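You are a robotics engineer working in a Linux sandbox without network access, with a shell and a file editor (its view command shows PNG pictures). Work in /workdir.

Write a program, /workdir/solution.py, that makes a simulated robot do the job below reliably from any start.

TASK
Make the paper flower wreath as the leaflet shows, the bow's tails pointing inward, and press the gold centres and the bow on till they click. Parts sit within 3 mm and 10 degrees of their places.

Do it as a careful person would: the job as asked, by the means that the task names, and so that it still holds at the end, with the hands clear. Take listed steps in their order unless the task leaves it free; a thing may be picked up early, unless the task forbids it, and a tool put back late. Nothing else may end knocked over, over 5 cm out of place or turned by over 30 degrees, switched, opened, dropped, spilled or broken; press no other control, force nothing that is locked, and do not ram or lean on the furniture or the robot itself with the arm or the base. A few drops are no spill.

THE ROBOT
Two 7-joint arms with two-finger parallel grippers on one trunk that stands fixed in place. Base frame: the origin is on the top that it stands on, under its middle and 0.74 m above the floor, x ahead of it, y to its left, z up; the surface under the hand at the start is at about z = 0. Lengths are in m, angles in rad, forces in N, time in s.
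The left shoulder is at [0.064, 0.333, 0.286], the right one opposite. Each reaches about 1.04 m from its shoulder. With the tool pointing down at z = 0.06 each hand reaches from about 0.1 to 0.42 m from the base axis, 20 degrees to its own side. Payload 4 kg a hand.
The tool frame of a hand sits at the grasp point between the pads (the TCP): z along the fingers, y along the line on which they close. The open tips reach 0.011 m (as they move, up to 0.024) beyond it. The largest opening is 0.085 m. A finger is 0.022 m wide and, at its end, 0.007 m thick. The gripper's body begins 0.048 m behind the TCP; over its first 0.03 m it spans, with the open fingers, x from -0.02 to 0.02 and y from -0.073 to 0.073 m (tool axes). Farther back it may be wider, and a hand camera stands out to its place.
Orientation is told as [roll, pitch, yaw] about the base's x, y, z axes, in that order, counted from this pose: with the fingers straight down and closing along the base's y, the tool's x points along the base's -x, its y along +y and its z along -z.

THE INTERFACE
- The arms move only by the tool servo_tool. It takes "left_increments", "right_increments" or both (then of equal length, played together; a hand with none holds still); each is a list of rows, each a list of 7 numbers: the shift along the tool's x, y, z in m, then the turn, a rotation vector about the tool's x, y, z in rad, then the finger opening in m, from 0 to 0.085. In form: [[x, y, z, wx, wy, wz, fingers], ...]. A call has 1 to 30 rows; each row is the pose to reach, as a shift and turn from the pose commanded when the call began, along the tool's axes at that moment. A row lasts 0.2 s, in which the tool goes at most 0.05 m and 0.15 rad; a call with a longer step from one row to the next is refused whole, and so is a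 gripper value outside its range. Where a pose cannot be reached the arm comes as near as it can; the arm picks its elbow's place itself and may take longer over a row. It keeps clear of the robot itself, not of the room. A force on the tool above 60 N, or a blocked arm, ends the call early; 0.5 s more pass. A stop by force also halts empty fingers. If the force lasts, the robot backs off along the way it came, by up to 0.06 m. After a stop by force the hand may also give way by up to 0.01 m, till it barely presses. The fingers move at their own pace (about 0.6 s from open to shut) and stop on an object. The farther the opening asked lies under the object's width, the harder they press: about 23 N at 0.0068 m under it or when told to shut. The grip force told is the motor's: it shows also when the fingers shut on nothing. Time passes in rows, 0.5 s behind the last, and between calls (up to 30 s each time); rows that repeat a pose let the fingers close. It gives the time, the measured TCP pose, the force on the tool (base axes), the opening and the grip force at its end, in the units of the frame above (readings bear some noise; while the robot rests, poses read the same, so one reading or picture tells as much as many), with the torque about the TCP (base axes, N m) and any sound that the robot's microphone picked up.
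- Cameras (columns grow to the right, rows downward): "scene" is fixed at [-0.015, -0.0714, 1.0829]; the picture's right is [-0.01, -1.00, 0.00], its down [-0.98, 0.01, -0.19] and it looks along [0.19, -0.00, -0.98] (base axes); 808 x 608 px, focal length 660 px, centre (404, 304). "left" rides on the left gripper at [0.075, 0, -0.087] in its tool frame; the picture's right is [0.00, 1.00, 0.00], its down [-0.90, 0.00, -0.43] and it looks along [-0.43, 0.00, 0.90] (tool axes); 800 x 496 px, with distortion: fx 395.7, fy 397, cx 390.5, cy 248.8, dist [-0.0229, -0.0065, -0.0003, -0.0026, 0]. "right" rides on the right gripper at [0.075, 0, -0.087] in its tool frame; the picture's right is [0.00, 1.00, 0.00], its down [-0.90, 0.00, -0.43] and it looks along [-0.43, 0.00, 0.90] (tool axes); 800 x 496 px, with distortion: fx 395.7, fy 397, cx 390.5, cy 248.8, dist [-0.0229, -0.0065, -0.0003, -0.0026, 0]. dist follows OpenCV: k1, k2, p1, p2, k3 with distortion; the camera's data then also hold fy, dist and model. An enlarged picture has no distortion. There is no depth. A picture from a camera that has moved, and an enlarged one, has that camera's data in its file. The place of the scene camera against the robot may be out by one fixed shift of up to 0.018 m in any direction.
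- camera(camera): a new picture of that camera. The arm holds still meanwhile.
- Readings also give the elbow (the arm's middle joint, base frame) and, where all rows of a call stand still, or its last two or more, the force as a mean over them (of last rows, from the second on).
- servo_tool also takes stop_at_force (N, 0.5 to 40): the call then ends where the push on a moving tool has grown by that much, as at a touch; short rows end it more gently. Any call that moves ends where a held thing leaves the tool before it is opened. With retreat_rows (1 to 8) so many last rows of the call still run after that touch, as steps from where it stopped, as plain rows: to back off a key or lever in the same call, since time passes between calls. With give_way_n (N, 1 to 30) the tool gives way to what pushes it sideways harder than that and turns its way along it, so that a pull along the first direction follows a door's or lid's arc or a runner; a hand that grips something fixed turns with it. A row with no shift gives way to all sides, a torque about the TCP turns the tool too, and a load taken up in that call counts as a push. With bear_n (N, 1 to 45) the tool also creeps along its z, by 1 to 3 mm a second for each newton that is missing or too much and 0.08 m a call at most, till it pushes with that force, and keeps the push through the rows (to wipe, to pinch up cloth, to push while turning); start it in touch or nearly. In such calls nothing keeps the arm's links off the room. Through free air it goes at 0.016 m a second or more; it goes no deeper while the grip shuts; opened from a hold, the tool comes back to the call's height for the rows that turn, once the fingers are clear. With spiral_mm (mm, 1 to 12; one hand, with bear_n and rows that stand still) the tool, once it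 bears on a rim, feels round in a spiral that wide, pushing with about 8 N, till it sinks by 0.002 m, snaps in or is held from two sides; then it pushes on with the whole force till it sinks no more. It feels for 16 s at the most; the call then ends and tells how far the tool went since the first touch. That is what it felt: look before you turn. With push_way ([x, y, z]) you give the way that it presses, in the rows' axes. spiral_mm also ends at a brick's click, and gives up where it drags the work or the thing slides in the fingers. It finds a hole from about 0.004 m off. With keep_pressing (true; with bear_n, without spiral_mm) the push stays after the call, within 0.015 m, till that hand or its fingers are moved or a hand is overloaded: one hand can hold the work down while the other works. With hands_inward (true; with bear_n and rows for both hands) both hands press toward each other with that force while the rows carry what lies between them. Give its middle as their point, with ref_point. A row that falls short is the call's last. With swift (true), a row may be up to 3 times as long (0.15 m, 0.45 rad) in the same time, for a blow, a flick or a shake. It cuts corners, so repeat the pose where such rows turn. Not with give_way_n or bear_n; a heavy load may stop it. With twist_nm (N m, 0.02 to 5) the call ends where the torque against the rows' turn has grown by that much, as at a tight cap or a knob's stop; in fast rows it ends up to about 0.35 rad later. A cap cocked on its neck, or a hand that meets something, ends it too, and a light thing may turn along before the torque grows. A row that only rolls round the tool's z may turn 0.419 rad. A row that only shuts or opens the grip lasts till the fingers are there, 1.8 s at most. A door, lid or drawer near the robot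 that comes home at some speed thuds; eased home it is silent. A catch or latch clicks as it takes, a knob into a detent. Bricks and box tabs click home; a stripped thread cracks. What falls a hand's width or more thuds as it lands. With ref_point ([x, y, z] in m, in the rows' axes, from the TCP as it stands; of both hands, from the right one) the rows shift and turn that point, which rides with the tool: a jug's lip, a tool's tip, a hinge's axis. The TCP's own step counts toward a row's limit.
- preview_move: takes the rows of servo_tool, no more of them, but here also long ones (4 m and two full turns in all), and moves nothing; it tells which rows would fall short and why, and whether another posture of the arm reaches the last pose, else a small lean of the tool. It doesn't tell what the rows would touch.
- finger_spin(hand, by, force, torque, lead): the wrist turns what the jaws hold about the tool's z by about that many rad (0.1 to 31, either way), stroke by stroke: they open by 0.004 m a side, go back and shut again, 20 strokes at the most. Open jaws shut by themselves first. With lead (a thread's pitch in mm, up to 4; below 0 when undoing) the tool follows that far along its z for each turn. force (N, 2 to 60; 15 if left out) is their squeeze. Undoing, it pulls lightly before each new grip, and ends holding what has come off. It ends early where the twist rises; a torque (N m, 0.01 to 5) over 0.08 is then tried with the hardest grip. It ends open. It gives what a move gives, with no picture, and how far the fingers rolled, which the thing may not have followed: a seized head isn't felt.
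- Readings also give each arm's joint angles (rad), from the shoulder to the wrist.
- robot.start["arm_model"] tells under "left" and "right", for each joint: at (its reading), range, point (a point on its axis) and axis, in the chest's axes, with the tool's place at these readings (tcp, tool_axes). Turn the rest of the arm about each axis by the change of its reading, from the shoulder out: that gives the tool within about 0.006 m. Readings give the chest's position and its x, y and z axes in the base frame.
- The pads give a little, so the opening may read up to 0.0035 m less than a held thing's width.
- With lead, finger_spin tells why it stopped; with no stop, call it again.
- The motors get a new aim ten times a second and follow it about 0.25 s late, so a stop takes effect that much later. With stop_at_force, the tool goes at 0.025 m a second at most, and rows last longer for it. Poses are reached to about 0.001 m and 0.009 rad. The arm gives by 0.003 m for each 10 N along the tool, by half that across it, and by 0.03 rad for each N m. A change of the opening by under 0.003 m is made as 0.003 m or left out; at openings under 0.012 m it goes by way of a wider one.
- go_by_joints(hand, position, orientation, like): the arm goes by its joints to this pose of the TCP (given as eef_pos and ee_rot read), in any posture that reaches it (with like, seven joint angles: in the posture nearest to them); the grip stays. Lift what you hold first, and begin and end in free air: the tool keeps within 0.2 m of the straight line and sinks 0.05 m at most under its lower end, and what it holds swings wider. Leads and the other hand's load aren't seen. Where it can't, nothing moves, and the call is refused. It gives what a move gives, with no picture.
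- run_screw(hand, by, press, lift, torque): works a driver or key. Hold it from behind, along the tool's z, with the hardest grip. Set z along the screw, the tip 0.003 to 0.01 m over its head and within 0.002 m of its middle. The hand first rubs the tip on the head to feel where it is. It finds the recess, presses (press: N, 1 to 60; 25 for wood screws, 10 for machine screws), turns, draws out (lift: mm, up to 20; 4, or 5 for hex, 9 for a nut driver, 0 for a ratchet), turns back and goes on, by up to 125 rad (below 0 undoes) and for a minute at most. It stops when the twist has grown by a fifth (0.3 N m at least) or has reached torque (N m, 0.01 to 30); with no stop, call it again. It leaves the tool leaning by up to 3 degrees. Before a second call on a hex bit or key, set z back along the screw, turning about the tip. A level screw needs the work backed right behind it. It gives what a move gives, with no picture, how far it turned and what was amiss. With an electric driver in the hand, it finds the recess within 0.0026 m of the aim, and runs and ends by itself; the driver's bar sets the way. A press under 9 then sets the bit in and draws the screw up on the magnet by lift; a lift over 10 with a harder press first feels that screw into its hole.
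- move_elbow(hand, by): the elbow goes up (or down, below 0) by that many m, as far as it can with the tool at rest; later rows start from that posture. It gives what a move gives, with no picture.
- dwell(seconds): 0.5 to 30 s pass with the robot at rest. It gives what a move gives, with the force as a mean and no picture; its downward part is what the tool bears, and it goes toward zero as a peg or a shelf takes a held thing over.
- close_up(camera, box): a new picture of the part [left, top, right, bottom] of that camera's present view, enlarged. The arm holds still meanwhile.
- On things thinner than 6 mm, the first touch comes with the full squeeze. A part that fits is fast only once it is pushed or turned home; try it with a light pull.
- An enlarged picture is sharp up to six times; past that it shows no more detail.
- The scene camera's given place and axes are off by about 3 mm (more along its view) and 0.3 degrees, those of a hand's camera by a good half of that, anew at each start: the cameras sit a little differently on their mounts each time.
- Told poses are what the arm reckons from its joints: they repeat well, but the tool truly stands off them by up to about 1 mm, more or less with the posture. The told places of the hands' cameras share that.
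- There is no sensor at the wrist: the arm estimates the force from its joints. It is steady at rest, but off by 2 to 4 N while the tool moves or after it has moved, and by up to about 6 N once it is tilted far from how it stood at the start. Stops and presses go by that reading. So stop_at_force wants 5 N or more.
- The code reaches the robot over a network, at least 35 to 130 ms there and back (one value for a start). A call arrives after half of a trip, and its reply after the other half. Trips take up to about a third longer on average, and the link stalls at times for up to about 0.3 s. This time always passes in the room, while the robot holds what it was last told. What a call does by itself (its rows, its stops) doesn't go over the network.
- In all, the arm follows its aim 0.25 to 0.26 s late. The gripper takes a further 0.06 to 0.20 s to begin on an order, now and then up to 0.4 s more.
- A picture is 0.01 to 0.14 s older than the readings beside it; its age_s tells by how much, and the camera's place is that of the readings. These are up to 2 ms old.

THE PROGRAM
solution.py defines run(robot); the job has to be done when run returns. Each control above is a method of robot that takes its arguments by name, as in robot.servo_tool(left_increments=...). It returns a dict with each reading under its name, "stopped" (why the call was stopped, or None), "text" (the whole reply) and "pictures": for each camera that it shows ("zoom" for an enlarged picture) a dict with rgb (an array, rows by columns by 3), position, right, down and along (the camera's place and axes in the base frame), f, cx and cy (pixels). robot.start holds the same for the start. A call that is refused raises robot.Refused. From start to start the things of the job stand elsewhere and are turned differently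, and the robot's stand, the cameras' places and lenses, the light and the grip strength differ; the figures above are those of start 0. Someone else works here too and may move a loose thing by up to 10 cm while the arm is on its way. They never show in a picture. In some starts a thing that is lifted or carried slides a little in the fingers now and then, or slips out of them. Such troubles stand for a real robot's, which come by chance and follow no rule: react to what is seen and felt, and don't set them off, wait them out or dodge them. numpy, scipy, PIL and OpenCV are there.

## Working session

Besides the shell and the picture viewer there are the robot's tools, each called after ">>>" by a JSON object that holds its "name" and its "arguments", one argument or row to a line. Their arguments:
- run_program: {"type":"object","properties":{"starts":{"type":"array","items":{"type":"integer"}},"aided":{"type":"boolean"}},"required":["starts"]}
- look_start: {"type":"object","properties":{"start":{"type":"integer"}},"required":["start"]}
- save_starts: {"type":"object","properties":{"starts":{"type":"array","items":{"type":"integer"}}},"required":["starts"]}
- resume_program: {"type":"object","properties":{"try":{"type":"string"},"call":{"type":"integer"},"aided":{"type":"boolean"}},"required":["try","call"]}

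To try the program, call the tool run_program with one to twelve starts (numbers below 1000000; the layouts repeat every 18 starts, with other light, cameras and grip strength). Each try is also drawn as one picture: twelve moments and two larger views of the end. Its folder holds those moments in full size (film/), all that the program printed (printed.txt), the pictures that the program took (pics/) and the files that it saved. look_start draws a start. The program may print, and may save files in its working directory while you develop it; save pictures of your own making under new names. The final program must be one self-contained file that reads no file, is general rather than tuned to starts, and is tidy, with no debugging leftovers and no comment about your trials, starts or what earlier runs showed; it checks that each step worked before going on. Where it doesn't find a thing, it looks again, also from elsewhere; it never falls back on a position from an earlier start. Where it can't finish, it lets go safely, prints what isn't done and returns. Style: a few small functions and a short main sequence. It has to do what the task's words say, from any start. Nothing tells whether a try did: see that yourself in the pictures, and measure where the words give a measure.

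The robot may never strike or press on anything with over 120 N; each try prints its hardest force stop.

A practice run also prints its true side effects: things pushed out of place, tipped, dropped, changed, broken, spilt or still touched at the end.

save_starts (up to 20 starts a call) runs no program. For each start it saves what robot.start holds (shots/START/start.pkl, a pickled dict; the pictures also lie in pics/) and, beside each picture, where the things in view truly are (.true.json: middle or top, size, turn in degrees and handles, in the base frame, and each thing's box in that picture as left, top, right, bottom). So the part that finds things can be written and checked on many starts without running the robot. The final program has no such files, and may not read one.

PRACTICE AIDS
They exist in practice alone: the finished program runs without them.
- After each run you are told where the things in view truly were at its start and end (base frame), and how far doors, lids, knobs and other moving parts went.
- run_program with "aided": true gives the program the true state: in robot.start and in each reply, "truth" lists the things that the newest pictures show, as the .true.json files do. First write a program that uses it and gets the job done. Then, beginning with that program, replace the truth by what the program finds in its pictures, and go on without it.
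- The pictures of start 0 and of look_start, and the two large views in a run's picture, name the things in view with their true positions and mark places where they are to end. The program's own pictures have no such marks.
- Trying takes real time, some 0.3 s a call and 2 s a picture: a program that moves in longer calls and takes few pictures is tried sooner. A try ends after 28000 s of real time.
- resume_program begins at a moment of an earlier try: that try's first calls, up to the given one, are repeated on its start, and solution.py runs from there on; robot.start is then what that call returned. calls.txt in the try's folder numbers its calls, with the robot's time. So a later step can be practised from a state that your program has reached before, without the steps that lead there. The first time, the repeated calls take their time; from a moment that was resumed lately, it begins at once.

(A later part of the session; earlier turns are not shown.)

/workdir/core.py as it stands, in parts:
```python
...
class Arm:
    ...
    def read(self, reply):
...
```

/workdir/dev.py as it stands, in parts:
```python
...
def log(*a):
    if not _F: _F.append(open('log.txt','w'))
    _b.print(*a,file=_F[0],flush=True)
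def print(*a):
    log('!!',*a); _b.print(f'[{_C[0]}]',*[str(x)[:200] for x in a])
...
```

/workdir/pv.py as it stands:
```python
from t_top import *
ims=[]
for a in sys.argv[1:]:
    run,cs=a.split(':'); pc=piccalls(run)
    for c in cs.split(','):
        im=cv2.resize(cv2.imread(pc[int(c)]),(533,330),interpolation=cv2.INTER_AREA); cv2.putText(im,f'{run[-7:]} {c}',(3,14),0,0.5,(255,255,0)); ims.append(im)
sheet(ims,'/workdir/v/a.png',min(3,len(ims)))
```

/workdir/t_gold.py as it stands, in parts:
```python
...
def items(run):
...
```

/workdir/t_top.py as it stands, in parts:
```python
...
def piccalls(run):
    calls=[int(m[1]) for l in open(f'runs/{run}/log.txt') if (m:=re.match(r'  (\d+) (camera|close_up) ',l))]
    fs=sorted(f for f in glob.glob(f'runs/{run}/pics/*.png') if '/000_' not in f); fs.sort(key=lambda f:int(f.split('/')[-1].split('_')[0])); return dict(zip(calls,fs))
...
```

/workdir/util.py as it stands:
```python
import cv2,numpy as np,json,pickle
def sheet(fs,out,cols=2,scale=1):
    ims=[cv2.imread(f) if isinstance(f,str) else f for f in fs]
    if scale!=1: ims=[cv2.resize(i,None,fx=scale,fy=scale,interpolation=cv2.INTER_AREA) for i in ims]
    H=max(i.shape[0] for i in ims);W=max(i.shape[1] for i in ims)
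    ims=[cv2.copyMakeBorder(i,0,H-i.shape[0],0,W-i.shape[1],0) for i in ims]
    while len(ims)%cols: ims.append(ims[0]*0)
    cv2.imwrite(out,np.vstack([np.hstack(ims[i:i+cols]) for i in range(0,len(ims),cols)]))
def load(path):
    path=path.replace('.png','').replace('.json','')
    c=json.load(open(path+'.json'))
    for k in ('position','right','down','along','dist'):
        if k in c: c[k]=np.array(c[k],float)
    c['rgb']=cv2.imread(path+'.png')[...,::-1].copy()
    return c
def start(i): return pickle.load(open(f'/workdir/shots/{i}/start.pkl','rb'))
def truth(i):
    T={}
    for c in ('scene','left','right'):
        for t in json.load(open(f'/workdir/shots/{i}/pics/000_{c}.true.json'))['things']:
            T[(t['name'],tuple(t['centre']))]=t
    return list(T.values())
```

View /workdir/v/a.png

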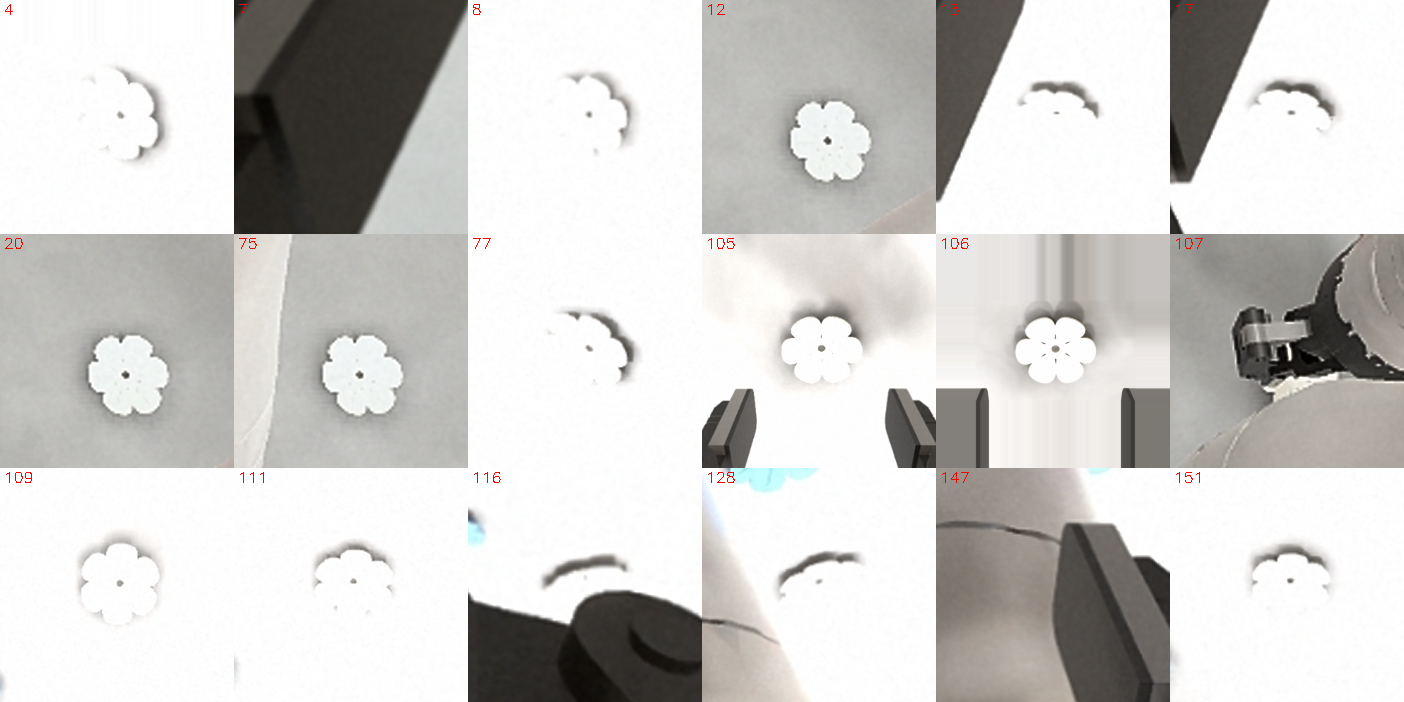

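```bash
cd /workdir; python pv.py 032_start49:105,106,109,99,20,4; python - <<'E'
from t_top import *
for d in sorted(glob.glob('runs/03[12]*')+glob.glob('runs/022*')):
    run=d[5:]; pc=piccalls(run); L=open(d+'/log.txt').read()
    out={}
    for c,n in re.findall(r"  (\d+) camera \{'camera': '(\w+)'",L):
        im=cv2.imread(pc[int(c)]); out.setdefault(n,[]).append((im.min(2)>248).mean())
    print(run,{k[0]:round(float(np.max(v)),2) for k,v in out.items()},end='; ')
E
```

```text
022_start16 {'s': 0.0, 'r': 0.0, 'l': 0.0}; 022_start19 {'s': 0.0, 'l': 0.0, 'r': 0.0}; 022_start20 {'s': 0.0, 'r': 0.0, 'l': 0.01}; 022_start21 {'s': 0.02, 'r': 0.0, 'l': 0.0}; 022_start22 {'s': 0.0, 'l': 0.0, 'r': 0.0}; 022_start23 {'s': 0.0, 'r': 0.0, 'l': 0.0}; 022_start24 {'s': 0.0, 'l': 0.0, 'r': 0.0}; 022_start26 {'s': 0.0, 'r': 0.0, 'l': 0.0}; 022_start27 {'s': 0.0, 'l': 0.0, 'r': 0.0}; 022_start28 {'s': 0.0, 'l': 0.0, 'r': 0.01}; 022_start29 {'s': 0.0, 'r': 0.0, 'l': 0.0}; 022_start7 {'s': 0.01, 'l': 0.0, 'r': 0.01}; 031_start36 {'s': 0.0, 'l': 0.0, 'r': 0.0}; 031_start37 {'s': 0.01, 'l': 0.0, 'r': 0.0}; 031_start38 {'s': 0.0, 'r': 0.0, 'l': 0.0}; 031_start39 {'s': 0.0, 'r': 0.0, 'l': 0.0}; 031_start40 {'s': 0.0, 'l': 0.0, 'r': 0.0}; 031_start41 {'s': 0.0, 'r': 0.0, 'l': 0.0}; 031_start42 {'s': 0.0, 'l': 0.0, 'r': 0.0}; 031_start43 {'s': 0.0, 'l': 0.0, 'r': 0.0}; 031_start44 {'s': 0.01, 'r': 0.0, 'l': 0.0}; 031_start45 {'s': 0.0, 'l': 0.0, 'r': 0.0}; 031_start46 {'s': 0.0, 'l': 0.0, 'r': 0.01}; 031_start47 {'s': 0.0, 'r': 0.0, 'l': 0.0}; 032_start48 {'l': 0.0, 'r': 0.0, 's': 0.0}; 032_start49 {'l': 0.01, 'r': 0.64, 's': 0.01}; 032_start50 {'l': 0.0, 'r': 0.06, 's': 0.01}; 032_start51 {'l': 0.0, 'r': 0.02, 's': 0.03}; 032_start52 {'l': 0.05, 'r': 0.0, 's': 0.05}; 032_start53 {'l':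 0.0, 'r': 0.0, 's': 0.0}; 
```

View /workdir/v/a.png

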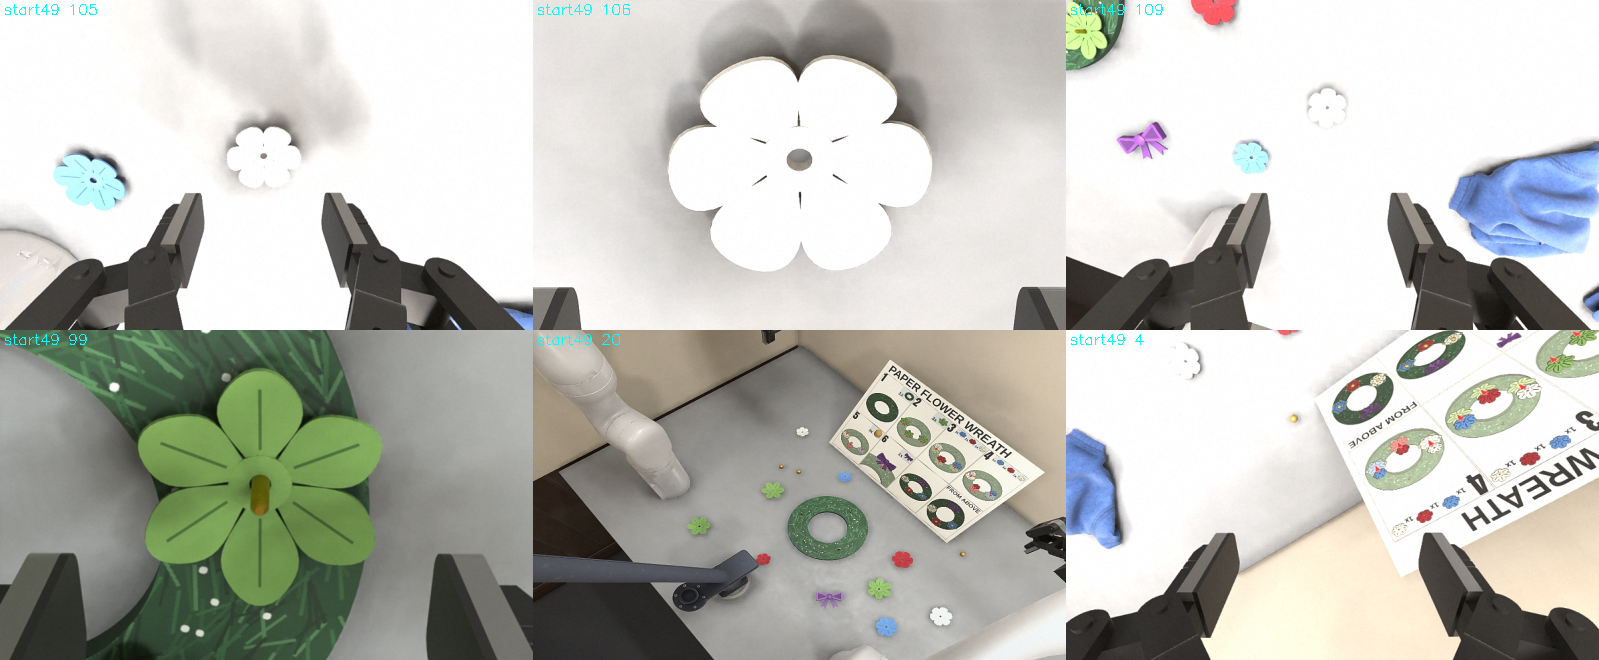

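```bash
cd /workdir && cat build.sh && wc -l src/*.py && cat src/a_kit.py src/b_vision.py
```

```text
#!/bin/bash
# build.sh [dev]
cd /workdir
cat src/a_kit.py src/b_vision.py src/c_arm.py src/d_room.py src/e_table.py src/f_job.py > core.py
if [ "$1" = dev ]; then cat core.py dev.py $2 > solution.py; else cp core.py solution.py; fi
python -c "import solution"
  254 src/a_kit.py
  322 src/b_vision.py
  211 src/c_arm.py
  146 src/d_room.py
  211 src/e_table.py
  332 src/f_job.py
 1476 total
"""Makes the paper flower wreath.

Each part is found in the pictures, taken with the arm and posture that clear the room best,
measured in the fingers, lined up over its peg, put on and checked. Lengths are in m, angles in
rad, and a pose is a 4 x 4 matrix in the base frame.
"""
import heapq
from collections.abc import Sequence
from dataclasses import dataclass
from itertools import product

import cv2
import numpy as np
from scipy.ndimage import map_coordinates
from scipy.optimize import least_squares
from scipy.spatial.transform import Rotation

MM = 0.001
DEG = np.pi / 180
LEVEL = np.array([1, 1, 0])
ALL_ROUND = np.arange(0, 360, 30) * DEG


class Setback(Exception):
    """A step did not work; it may be tried again."""


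class Impasse(Exception):
    """The job cannot be finished."""


# ---------------------------------------------------------------- geometry

def pose(position=(0, 0, 0), yaw=0.0, tilt=(0, 0)):
    """A pose turned by yaw about z, then by the rotation vector tilt about the base's x and y."""
    result = np.eye(4)
    result[:3, :3] = (Rotation.from_rotvec([*tilt, 0]) * Rotation.from_euler("z", yaw)).as_matrix()
    result[:3, 3] = position
    return result


def shifted(frame, x=0.0, y=0.0, z=0.0):
    return pose((x, y, z)) @ frame


def apply(frame, points):
    return np.asarray(points) @ frame[:3, :3].T + frame[:3, 3]


def yaw_of(frame):
    return np.arctan2(frame[1, 0] - frame[0, 1], frame[0, 0] + frame[1, 1])


def tilt_of(frame):
    return np.arccos(min(1.0, abs(frame[2, 2])))


def levelled(frame, share=0.0):
    """The frame with only a share of its tilt left."""
    axis = unit(np.array([-frame[1, 2], frame[0, 2]]))
    return pose(frame[:3, 3], yaw_of(frame), share * tilt_of(frame) * axis)


def agree(a, b, distance, angle):
    """Whether two poses differ by less than a distance and an angle."""
    change = np.linalg.inv(a) @ b
    return length(change[:3, 3]) < distance and max(abs(yaw_of(change)), tilt_of(change)) < angle


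def wrap(angle, period=2 * np.pi):
    return (angle + period / 2) % period - period / 2


def length(vectors):
    return np.linalg.norm(vectors, axis=-1)


def unit(vector):
    return vector / (length(vector) + 1e-12)


def circle(radius, z, count=24):
    angles = np.linspace(0, 2 * np.pi, count + 1)
    return np.stack([radius * np.cos(angles), radius * np.sin(angles), np.full(count + 1, z)], 1)


def edges(corners, spacing=np.inf, margin=0.0):
    """Short pieces (start, end) spread along a polyline, leaving out a margin at its corners."""
    pieces = []
    for a, b in zip(np.array(corners[:-1], float), np.array(corners[1:], float)):
        span = length(b - a)
        count = max(1, round(span / spacing))
        for along in margin + (span - 2 * margin) * (np.arange(count) + 0.5) / count:
            pieces.append([a + (b - a) * along / span, a + (b - a) * (along / span + 0.01)])
    return np.array(pieces)


# ---------------------------------------------------------------- the kit and the leaflet's plan

@dataclass(frozen=True, eq=False)
class Grip:
    """A way to take a part between the pads."""
    yaws: Sequence          # of the hand against the part, in degrees
    width: float
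    height: float           # of the fingertips over the part's base
    squeeze: float          # by which the fingers are told to stand closer than the width
    leans: Sequence         # of the hand as it takes the part, in degrees; the best comes first
    mounts: bool = False    # whether it holds the part well enough to put it on a peg
    edge: float = 0.0       # how far the part is from the middle of the pads
    play: float = 0.01      # by which the fingers stand wider than the part as they come down
    sink: float = 0.0       # by which the hand aims lower, so that the fingertips bear on the part
    tipped: float = 0.0     # lean of the hand at which a fallen part tips back onto its base

    @property
    def opening(self):
        return self.width + self.play


@dataclass(frozen=True, eq=False)
class Lie:
    """A way in which a part may lie: how it then looks, and how it can be taken."""
    period: float           # turn after which it looks the same; 0 if it is round
    grips: tuple
    outline: np.ndarray
    marks: np.ndarray = None    # edges of its dark print, which lies to their left
    body: np.ndarray = None     # points on a solid part; outline then holds the rim of its hole


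@dataclass(frozen=True, eq=False)
class Shape:
    """A kind of part. Its origin is the lower end of its hole."""
    radius: float           # of the circle that holds it
    areas: tuple            # least and most that it covers, seen from above
    seat: float             # height of its base on the wreath
    yaw: float              # on the wreath, whose y axis points to the bow
    floor: float            # height that the fingertips keep to clear the layer below
    clicks: bool
    upright: Lie
    fallen: tuple


GENTLE, FIRM = 0.0035, 0.008
ANY_LEAN, ANY_YAW = sorted(range(-30, 31, 6), key=abs), range(0, 360, 20)
CRAMPED = {"edge": 0.008, "play": 0.004}        # for a part that lies close against the ring


def petal_height(radius):
    """The height (mm) of a petal's face over the flower's base, at a radius (mm)."""
    return 3.4 + 0.305 * (radius - 8.5)


def flower_lies(rim, vein_end, flats):
    """Six petals with veins on one face; rim holds their radii (mm) at 0, 7, ... 28 degrees."""
    def on_petal(x, y):
        return x, y, petal_height(np.hypot(x, y))

    def sixfold(*lines):
        return np.concatenate([apply(pose(yaw=k * 60 * DEG), np.concatenate(lines)) for k in range(6)]) * MM

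    def by_tips(askew, leans, **details):
        width = 2 * ((radii * np.cos(angles + askew * DEG)).max() + 0.2) * MM
        yaws = sorted({yaw + side * askew for yaw in range(30, 360, 60) for side in (1, -1)})
        return Grip(yaws, width, 0.0012, GENTLE, leans, **details)

    radii, angles = np.r_[rim[:0:-1], rim], np.arange(-28, 29, 7) * DEG
    petal = edges([on_petal(r * np.cos(a), r * np.sin(a)) for r, a in zip(radii, angles)])
    strip = [on_petal(x, y) for x, y in
             ((8.5, -0.35), (vein_end, -0.35), (vein_end, 0.35), (8.5, 0.35), (8.5, -0.35))]
    ends = np.concatenate([edges(strip[1:3]), edges(strip[3:5])])
    sides = [edges(side, (vein_end - 8.5) / 4, 0.7) for side in (strip[0:2], strip[2:4])]
    top = on_petal(rim[0], 0)[2]
    hole = edges(circle(2.4, 0, 18))[:3]
    grips = (Grip(range(0, 360, 60), flats, 0.0012, GENTLE, [0], mounts=True), by_tips(0, ANY_LEAN),
             *(by_tips(askew, [0], **CRAMPED) for askew in (0, 8, 16, 24)))
    by_hub = Grip(range(0, 360, 30), 0.0135, (top - 2.3) * MM, 0.002, [-8], edge=-0.006, sink=0.0022,
                  tipped=86 * DEG)
    return (Lie(60 * DEG, grips, sixfold(petal, sides[0], hole[:1] + (0, 0, 3)), sixfold(ends, ends, *sides)),
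            (Lie(60 * DEG, (by_hub,), sixfold(petal - (0, 0, 0.8), hole) * (1, 1, -1) + (0, 0, top * MM)),))


def centre_lies():
    """A cylinder with a dome; once fallen it rests at any slant, with its hole toward its +x."""
    body = np.concatenate([circle(r, z, 36)[:-1] for r, z in ((6, 0), (6, 9.5), (4.4, 12), (2, 13))]) * MM
    hole = edges(circle(2.4 * MM, 0, 20))

    def slanted(slant, period, yaws):
        frame = pose(tilt=(0, -slant * DEG)) @ pose((0, 0, -0.0065))
        frame = shifted(frame, z=-apply(frame, body)[:, 2].min())
        grips = (Grip(yaws, 0.0125, 0.002, FIRM, ANY_LEAN, edge=0.006, tipped=70 * DEG),
                 Grip([180], 0.0125, 0.002, FIRM, ANY_LEAN),
                 Grip(ANY_YAW, 0.015, 0.002, FIRM, [0], **CRAMPED))
        return Lie(period, grips, apply(frame, hole), body=apply(frame, body))

    upright = (Grip(ANY_YAW, 0.0125, 0.0048, FIRM, ANY_LEAN, mounts=True),
               Grip(range(0, 360, 10), 0.0125, 0.0048, FIRM, [0], **CRAMPED))
    return (Lie(0, upright, hole, body=body),
            (*(slanted(slant, 360 * DEG, [0]) for slant in (90, 120, 155)), slanted(180, 0, ANY_YAW)))


def bow_lies():
    """Two loops with dark insets and two tails, which point along its -y."""
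    inset = edges([(8.4, -1.6, 10.2), (25.5, -7.3, 10.2), (25.5, 8.7, 10.2), (8.4, 1.6, 10.2),
                   (8.4, -1.6, 10.2)], 3, 1) * MM
    loop = edges([(7, -4.4, 10.2), (29, -11.5, 10.2), (29, 13.3, 10.2), (7, 4.8, 10.2)], 4, 3) * MM
    tail = edges([(2.4, -9, 1.4), (9.1, -29.8, 1.4), (13, -23.8, 1.4), (19.9, -25, 1.4),
                  (12.2, -9, 1.4)], 3, 0.5) * MM

    def mirrored(*lines):
        return np.concatenate([*lines, np.concatenate(lines)[:, ::-1] * (-1, 1, 1)])

    grips = (Grip([0, 180], 0.014, 0.003, GENTLE, ANY_LEAN, mounts=True),
             Grip([90, 270], 0.0584, 0.0035, GENTLE, ANY_LEAN))
    by_loops = Grip([270], 0.0584, 0.003, GENTLE, sorted(ANY_LEAN), tipped=78 * DEG)
    return (Lie(360 * DEG, grips, mirrored(inset, loop, tail), mirrored(inset)),
            (Lie(360 * DEG, (by_loops,), mirrored(loop, tail) * (1, 1, 0) + (0, 0, 0.0115)),))


SHAPES = {
    "leaf": Shape(0.0285, (1200e-6, 2700e-6), 0.009, 0, 0.011, False,
                  *flower_lies([28.3, 27.4, 25.3, 22.7, 18.7], 23.95, 0.0507)),
    "large": Shape(0.024, (1120e-6, 2300e-6), 0.012, 30 * DEG, 0.020, False,
                   *flower_lies([23.8, 23.6, 23.2, 21.9, 18.6], 19.94, 0.0452)),
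    "small": Shape(0.0166, (500e-6, 1120e-6), 0.015, 0, 0.0215, False,
                   *flower_lies([16.6, 16.5, 16.1, 15.3, 13.0], 13.85, 0.0316)),
    "centre": Shape(0.006, (30e-6, 350e-6), 0.018, 0, 0.021, True, *centre_lies()),
    "bow": Shape(0.032, (550e-6, 2000e-6), 0.009, 0, 0.010, True, *bow_lies()),
}

RING_INNER, RING_OUTER, RING_TOP, PEG_CIRCLE = 0.047, 0.095, 0.009, 0.071
PEGS = {"white": (200 * DEG, 0.0245), "red": (270 * DEG, 0.0245), "blue": (340 * DEG, 0.0245),
        "bow": (90 * DEG, 0.017)}      # bearing on the ring, height of the tip
FLOWERS = ("white", "red", "blue")
STEPS = ([("leaf", "green", peg) for peg in FLOWERS]            # shape, colour, peg
         + [("large", peg, peg) for peg in FLOWERS]
         + [("small", peg, peg) for peg in FLOWERS]
         + [("centre", "gold", peg) for peg in FLOWERS]
         + [("bow", "purple", "bow")])

# The leaflet's frame lies at the middle of its foot, x toward its back. Its drawings of the ring
# are given by their middle (to the left, up the sheet) and their half height.
LEAFLET_HALF, LEAFLET_SHEET, LEAFLET_SLOPE, LEAFLET_DEPTH = 0.21, 0.30, 61.5 * DEG, 0.18
DRAWINGS = ((0.152, 0.19, 0.035), (0.051, 0.19, 0.035), (-0.05, 0.19, 0.035), (-0.15, 0.19, 0.035),
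            (0.151, 0.058, 0.035), (-0.05, 0.07, 0.035), (-0.15, 0.065, 0.046))


def on_leaflet(left, up):
    return np.stack([0.003 + up * np.cos(LEAFLET_SLOPE), left, up * np.sin(LEAFLET_SLOPE)], -1)


def peg_tip(ring, peg):
    bearing, height = PEGS[peg]
    return apply(ring, [PEG_CIRCLE * np.cos(bearing), PEG_CIRCLE * np.sin(bearing), height])


# ---------------------------------------------------------------- pictures

HUES = {"red": (1.3, 0.1), "purple": (0.65, 0.9), "blue": (-0.46, 0.42), "green": (-0.42, -0.65),
        "gold": (0.27, -1.1)}       # log(R / G) and log(B / G) against the grey of the table
CONTOUR_LINES = 48


class Picture:
    """A picture without distortion, kept as the logarithm of its colours, with its camera."""

    def __init__(self, log, position, axes, focal, centre):
        self.log, self.position, self.axes = log, position, axes
        self.focal, self.centre = focal, centre

    @classmethod
    def of(cls, data, shift=0.0):
        rgb = np.ascontiguousarray(data["rgb"])
        focal = np.array([data["f"], data.get("fy", data["f"])])
        centre = np.array([data["cx"], data["cy"]])
        if data.get("dist") is not None:
            matrix = np.array([[focal[0], 0, centre[0]], [0, focal[1], centre[1]], [0, 0, 1]])
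            rgb = cv2.undistort(rgb, matrix, np.array(data["dist"], float))
        axes = np.array([data["right"], data["down"], data["along"]], float)
        return cls(np.log(rgb.astype(np.float32) + 8), np.add(data["position"], shift), axes,
                   focal, centre - 0.5)

    def depth(self, points):
        return (points - self.position) @ self.axes[2]

    def project(self, points):
        local = (points - self.position) @ self.axes.T
        return self.centre + self.focal * local[..., :2] / np.maximum(local[..., 2:], 1e-3)

    def at_height(self, pixel, z):
        ray = np.r_[(pixel - self.centre) / self.focal, 1] @ self.axes
        return self.position + ray * (z - self.position[2]) / ray[2]

    def box(self, point, half):
        """The pixels' box, of the picture's own proportions, that holds what is within half of point."""
        size = np.array(self.log.shape[1::-1])
        span = size * np.clip(2 * half * self.focal[1] / self.depth(point) / size[1], 1 / 6, 1)
        corner = np.clip(self.project(point) - span / 2, 0, size - span)
        return [int(value) for value in (*corner, *(corner + span))]

    def around(self, point, half, step):
        """The part within half of a point, resampled so that a pixel there measures step."""
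        scale = max(self.depth(point), 0.02) / (self.focal * step)
        size = round(half / step)
        offset = size - self.project(point) * scale
        log = self.log
        if scale[0] < 0.9:
            log = cv2.GaussianBlur(log, (0, 0), 0.4 / scale[0])
        log = cv2.warpAffine(log, np.c_[np.diag(scale), offset], (2 * size, 2 * size),
                             flags=cv2.INTER_CUBIC, borderMode=cv2.BORDER_REPLICATE)
        return Picture(log, self.position, self.axes, self.focal * scale,
                       self.centre * scale + offset)


def sample(image, pixels, order=1):
    return map_coordinates(image, [pixels[..., 1], pixels[..., 0]], order=order)


def blur(image, sigma):
    return cv2.GaussianBlur(image, (0, 0), sigma)


def goldness(log):
    """Positive on gold, near zero or below on the table, the ring and the flowers."""
    red, green, blue = np.moveaxis(log, -1, 0)
    return np.minimum(green - blue, 4 * (red - green) + 0.6) - 2 * np.maximum(red - green - 0.6, 0)


def edge_field(log):
    """The direction of the edges at each pixel, as a complex number of twice their angle."""
    smooth = blur(log, 0.9)
    slope = (cv2.Sobel(smooth, cv2.CV_32F, 1, 0) + 1j * cv2.Sobel(smooth, cv2.CV_32F, 0, 1)) / 8
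    field = (slope ** 2).sum(2) / ((np.abs(slope) ** 2).sum(2) + 0.02 ** 2)
    return blur(field.real.astype(np.float32), 1.5) + 1j * blur(field.imag.astype(np.float32), 1.5)


def match(picture, outlines, point, reach, step, bonus=None, usual=None):
    """Finds which of the outlines shows best near point: its index, its level shift and its score.

    Lines beyond the usual number raise the score where they show, and lower it where they don't.
    """
    size = max(length(lines - point).max() for lines in outlines)
    view = picture.around(point, size + reach + 4 * step, step)
    field = edge_field(view.log)
    span = round(reach / step)
    best = (0, np.zeros(3), -np.inf)
    for index, lines in enumerate(outlines):
        pixels = view.project(lines)
        along = (pixels[:, 1] - pixels[:, 0]) @ [1, 1j]
        corners = np.clip(np.round(pixels[:, 0]).astype(int) - span, 0, len(field) - 2 * span - 1)
        score = sum((field[v:v + 2 * span + 1, u:u + 2 * span + 1] * weight).real
                    for (u, v), weight in zip(corners, -np.conj(along / np.abs(along)) ** 2))
        score = 0.35 + (score - 0.35 * len(lines)) / (usual or len(lines))
        if bonus is not None:
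            low = len(field) // 2 - span
            score += bonus(view.log)[low:low + 2 * span + 1, low:low + 2 * span + 1]
        if score.max() > best[2]:
            move = np.array(np.unravel_index(score.argmax(), score.shape))[::-1] - span
            best = (index, view.at_height(view.project(point) + move, point[2]) - point, score.max())
    return best


def refine(view, image, lines_at, start, reaches):
    """Fits the parameters of lines_at to edges of image that are darker on the lines' left.

    Gives the parameters and the share of the lines that then lie on an edge.
    """
    values = np.array(start, float)
    for reach in reaches:
        pixels = view.project(lines_at(values))
        along = pixels[:, 1] - pixels[:, 0]
        normals = along[:, ::-1] * [-1, 1] / length(along)[:, None]
        offsets = np.arange(-reach - 1, reach + 1.01, 0.125)
        profile = sample(image, pixels[:, :1] + offsets[:, None] * normals[:, None], 3)
        rise = profile[:, 16:] - profile[:, :-16]
        found = pixels[:, 0] + offsets[8:-8][rise.argmax(1), None] * normals
        clear = rise.max(1) > 0.3 * np.median(rise.max(1))

        def misses(trial):
            return ((view.project(lines_at(trial)[:, 0]) - found) * normals).sum(1) * clear

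        values = least_squares(misses, values, loss="cauchy", f_scale=max(0.6, reach / 5)).x
    return values, np.mean(clear & (np.abs(misses(values)) < 1.0))


def nudged(frame, values):
    """The frame shifted by three values in mm and turned by up to three more, in degrees."""
    result = shifted(frame, *values[:3] * MM)
    turn = np.r_[values[3:], 0, 0, 0][:3] * DEG
    result[:3, :3] = Rotation.from_rotvec(turn).as_matrix() @ frame[:3, :3]
    return result


def facing(picture, lie, frame):
    """How squarely the hole of a solid part faces the camera, from -1 to 1."""
    hole, middle = apply(frame, [lie.outline[:, 0].mean(0), lie.body.mean(0)])
    return unit(hole - middle) @ unit(picture.position - hole)


def darkness(picture, rim):
    """By how much it is darker within a rim than around it."""
    light, middle = blur(picture.log[..., :2].mean(2), 2), rim.mean(0)
    inside, around = (sample(light, picture.project(middle + scale * (rim - middle))) for scale in (0.5, 1.8))
    return np.median(around) - np.median(inside)


def outline(picture, lie, frame):
    """The edges that a part so placed shows to the camera."""
    lines = apply(frame, lie.outline)
    if lie.body is None:
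        return lines
    points = apply(frame, lie.body)
    hull = cv2.convexHull(picture.project(points).astype(np.float32), returnPoints=False)[:, 0]
    corners = points[np.r_[hull, hull[0]]]
    way = np.r_[0, np.cumsum(length(np.diff(picture.project(corners), axis=0)))]
    stops = (np.arange(CONTOUR_LINES)[:, None] + (0.5, 0.51)) * way[-1] / CONTOUR_LINES
    contour = np.stack([np.interp(stops, way, values) for values in corners.T], -1)
    return np.concatenate([contour, lines]) if facing(picture, lie, frame) > 0.1 else contour


def rough_pose(picture, lie, guess, reach, turn=np.pi, step=0.5 * MM):
    """The guessed pose of a part, shifted level and turned onto its outline, and its score."""
    turn = min(turn, lie.period / 2)
    guesses = [guess @ pose(yaw=angle) for angle in np.arange(-turn, turn + DEG, 3 * DEG)]
    outlines = [outline(picture, lie, frame) for frame in guesses]
    usual = None if lie.body is None else CONTOUR_LINES
    index, shift, score = match(picture, outlines, guess[:3, 3], reach, step, usual=usual)
    return shifted(guesses[index], *shift), score


def close_pose(picture, lie, guess, reach, turn):
    """The pose of a part in an enlarged picture, and its score; a print gives height and tilt, too."""
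    frame, score = rough_pose(picture, lie, guess, reach, turn, 0.25 * MM if lie.body is None else 0.15 * MM)
    if lie.body is not None and facing(picture, lie, frame) > 0.5:
        score += np.interp(darkness(picture, apply(frame, lie.outline[:, 0])), (0.1, 0.6), (-0.25, 0.1))
    if lie.marks is None:
        return frame, score
    view = picture.around(frame[:3, 3], length(lie.marks).max() + 0.016, 0.1 * MM)
    values, share = refine(view, blur(view.log.mean(2), 1.4),
                           lambda trial: apply(nudged(frame, trial), lie.marks), np.zeros(6), (10, 7, 4, 3))
    return nudged(frame, values), share * (share > 0.75)


def find_peg(picture, guess, reach):
    """The middle of the flat tip of a peg near guess, or None."""
    def gold_core(log):
        return np.clip(blur(goldness(log), 4), 0, 0.5)

    rim = edges(circle(1 * MM, 0, 20)) + guess
    _, shift, score = match(picture, [rim], guess, reach, 0.08 * MM, gold_core)
    return guess + shift if score > 0.6 else None


def camera_shift(picture, tool, opening):
    """How far a hand's camera truly sits off its told place, judged by the pads, and how well they fit."""
    inner, sole = edges([(-11, 0, -36), (-11, 0, -6)], 3), edges([(-6, 0, 0), (7, 0, 0)], 3)
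    tip, heel = edges([(11, 1, -3.7), (11, 6, -3.7)], 1), edges([(-11, 3, -37.5), (-11, 0.5, -37.5)], 1)
    pad = np.concatenate([inner, sole, tip, heel])[:, ::-1] * MM + (0, opening / 2, tip_reach(opening))
    lines = apply(tool, np.concatenate([pad, pad[:, ::-1] * [1, -1, 1]]))
    values, share = refine(picture, blur(picture.log.mean(2), 0.7), lambda trial: lines - trial * MM,
                           np.zeros(3), (16, 12, 8, 4, 2))
    return tool[:3, :3].T @ values * MM, share


def find_leaflet(pictures):
    """The leaflet's frame, from where its green drawings show, and how well they do."""
    def drawn(scales):
        units = np.concatenate([circle(scale, 0, 7)[:-1] for scale in scales])
        return np.concatenate([on_leaflet(left + 0.045 * units[:, 0], up + half * units[:, 1])
                               for left, up, half in DRAWINGS])

    def green_share(places, points):
        return sum(sample(green, picture.project(places[:, None] + points), 0).mean(1)
                   for picture, green in zip(pictures, greens))

    logs = [picture.log - np.median(picture.log - picture.log[..., 1:2], axis=(0, 1)) for picture in pictures]
    greens = [blur((log @ (-1, 2, -1) > 0.22).astype(np.float32), 1.5) for log in logs]
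    place, yaw = np.array([0.45, 0, 0]), 0.0
    for reach, step, turn, turn_step, ink, paper in ((0.33, 0.015, 72, 6, (0.72, 0.8), (0.25, 1.25)),
                                                     (0.021, 0.003, 6, 1, (0.62, 0.88), (0.33, 1.12))):
        grid = np.arange(-reach, reach + 1e-6, step)
        places = place + np.array(list(product(grid, grid, [0])))
        yaws = yaw + np.arange(-turn, turn + 1, turn_step) * DEG
        scores = np.array([green_share(places, apply(pose(yaw=angle), drawn(ink)))
                           - green_share(places, apply(pose(yaw=angle), drawn(paper))) for angle in yaws])
        best = np.unravel_index(scores.argmax(), scores.shape)
        place, yaw = places[best[1]], yaws[best[0]]
    return pose(place, yaw), scores.max()


CELL, REGION = 0.002, 0.6       # the top view's grid; how far from the ring parts may lie
TABLE = np.stack(np.meshgrid(np.arange(-0.1, 0.9, CELL), np.arange(-0.8, 0.8, CELL), [0.005],
                             indexing="ij"), -1)[:, :, 0]


def cell_of(point):
    index = np.round((point[:2] - TABLE[0, 0, :2]) / CELL).astype(int)
    return tuple(np.clip(index, 0, np.array(TABLE.shape[:2]) - 1))


def table_shown(picture, leaflet, spheres):
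    """The cells of the table that a picture shows well, past the leaflet and the robot's spheres."""
    shown = np.ones(picture.log.shape[:2], np.uint8)
    for *middle, radius in spheres:
        depth = picture.depth(np.array(middle))
        if depth > radius:
            pixel = np.round(picture.project(np.array(middle))).astype(int)
            cv2.circle(shown, tuple(pixel.tolist()), int(picture.focal[0] * radius / depth), 0, -1)
    shown = cv2.remap(shown, picture.project(TABLE).astype(np.float32), None, cv2.INTER_NEAREST) > 0

    local = apply(np.linalg.inv(leaflet), TABLE)
    eye = apply(np.linalg.inv(leaflet), picture.position)
    normal = np.array([-np.sin(LEAFLET_SLOPE), 0, np.cos(LEAFLET_SLOPE)])
    share = np.clip(eye @ normal / ((eye - local) @ normal + 1e-9), 0, 1)
    hit = eye + (local - eye) * share[..., None]
    shown &= ~((local[..., 0] > -0.008) & (np.abs(hit[..., 1]) < LEAFLET_HALF + 0.012)
               & (hit[..., 2] < LEAFLET_SHEET)) & (local[..., 0] < LEAFLET_DEPTH)
    distance = length(TABLE - picture.position)
    return shown & (distance < 2 * picture.position[2]) & (picture.depth(TABLE) > 0.02)


def top_view(picture, shown):
    """The shown cells of the table, seen from above: a mask for each colour."""
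    if not shown.any():
        return {name: shown for name in (*HUES, "white")}
    log = cv2.remap(blur(picture.log, 0.6), picture.project(TABLE).astype(np.float32), None, cv2.INTER_LINEAR)
    tint = log[..., ::2] - log[..., 1:2]
    tint -= np.median(tint[shown & (length(tint) < 0.25)], axis=0)
    hue = (tint @ np.array([unit(np.array(value)) for value in HUES.values()]).T).argmax(-1)
    masks = {name: (hue == k) & (length(tint) > 0.42 * length(value)) & shown
             for k, (name, value) in enumerate(HUES.items())}
    light = np.where(shown, log.mean(-1), 9).astype(np.float32)
    ground = cv2.morphologyEx(light, cv2.MORPH_OPEN, cv2.getStructuringElement(cv2.MORPH_ELLIPSE, (29, 29)))
    bare = (shown & (length(tint) < 0.25) & (light > np.median(light[shown]) - 0.4)).astype(np.float32)
    ground = np.maximum(ground, cv2.blur(light * bare, (61, 61)) / (cv2.blur(bare, (61, 61)) + 1e-6))
    masks["white"] = (light > ground + 0.16) & (bare > 0)
    return masks


def find_blobs(masks, shown):
    """Patches in a top view with the colour and size of a part: (kind, colour, place)."""
    kinds = {"green": ("leaf",), "gold": ("centre",), "purple": ("bow",)}
    inside = cv2.erode(shown.astype(np.uint8), np.ones((5, 5)))
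    for colour, mask in masks.items():
        mask = cv2.morphologyEx(mask.astype(np.uint8), cv2.MORPH_CLOSE, np.ones((3, 3)))
        if colour == "white":
            mask = cv2.morphologyEx(mask, cv2.MORPH_OPEN, np.ones((3, 3)))
        for contour in cv2.findContours(mask, cv2.RETR_EXTERNAL, cv2.CHAIN_APPROX_NONE)[0]:
            (column, row), radius = cv2.minEnclosingCircle(contour)
            area = (cv2.contourArea(contour) + len(contour) / 2 + 1) * CELL ** 2
            for kind in kinds.get(colour, ("large", "small")):
                least, most = SHAPES[kind].areas
                if (least < area < most and abs(radius * CELL - SHAPES[kind].radius) < 0.007
                        and inside[contour[:, 0, 1], contour[:, 0, 0]].mean() > 0.75):
                    yield kind, colour, (TABLE[0, 0] + CELL * np.array([row, column, 0])) * LEVEL


def find_ring(masks):
    """The middle of the ring in a top view, and the share of it that shows."""
    distance = length(np.mgrid[-58:59, -58:59].T * CELL)
    band = ((distance > RING_INNER) & (distance < RING_OUTER)).astype(np.float32)
    kernel = (band - (1 - band) * (distance < 0.115)) / band.sum()
    score = cv2.filter2D(masks["green"].astype(np.float32), -1, kernel.astype(np.float32))
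    return TABLE[np.unravel_index(score.argmax(), score.shape)] * LEVEL, score.max()


def ring_pose(picture, middle):
    """The ring's pose, from the uneven spacing of its pegs, and how well they show."""
    rims = np.concatenate([edges(circle(r, RING_TOP, 60)) for r in (RING_INNER, RING_OUTER)])
    _, shift, _ = match(picture, [rims + middle], middle, 0.01, 0.5 * MM)
    view = picture.around(middle, 0.12, 0.5 * MM)
    gold = cv2.dilate(np.clip(blur(goldness(view.log), 1.2), 0, 0.5), np.ones((5, 5)))
    rings = [pose(middle + shift, yaw) for yaw in np.arange(0, 360, 0.5) * DEG]
    tips = np.array([[peg_tip(ring, peg) for peg in PEGS] for ring in rings])
    score = sample(blur(gold, 2), view.project(tips)).mean(1) / 0.5
    return rings[score.argmax()], score.max()
```

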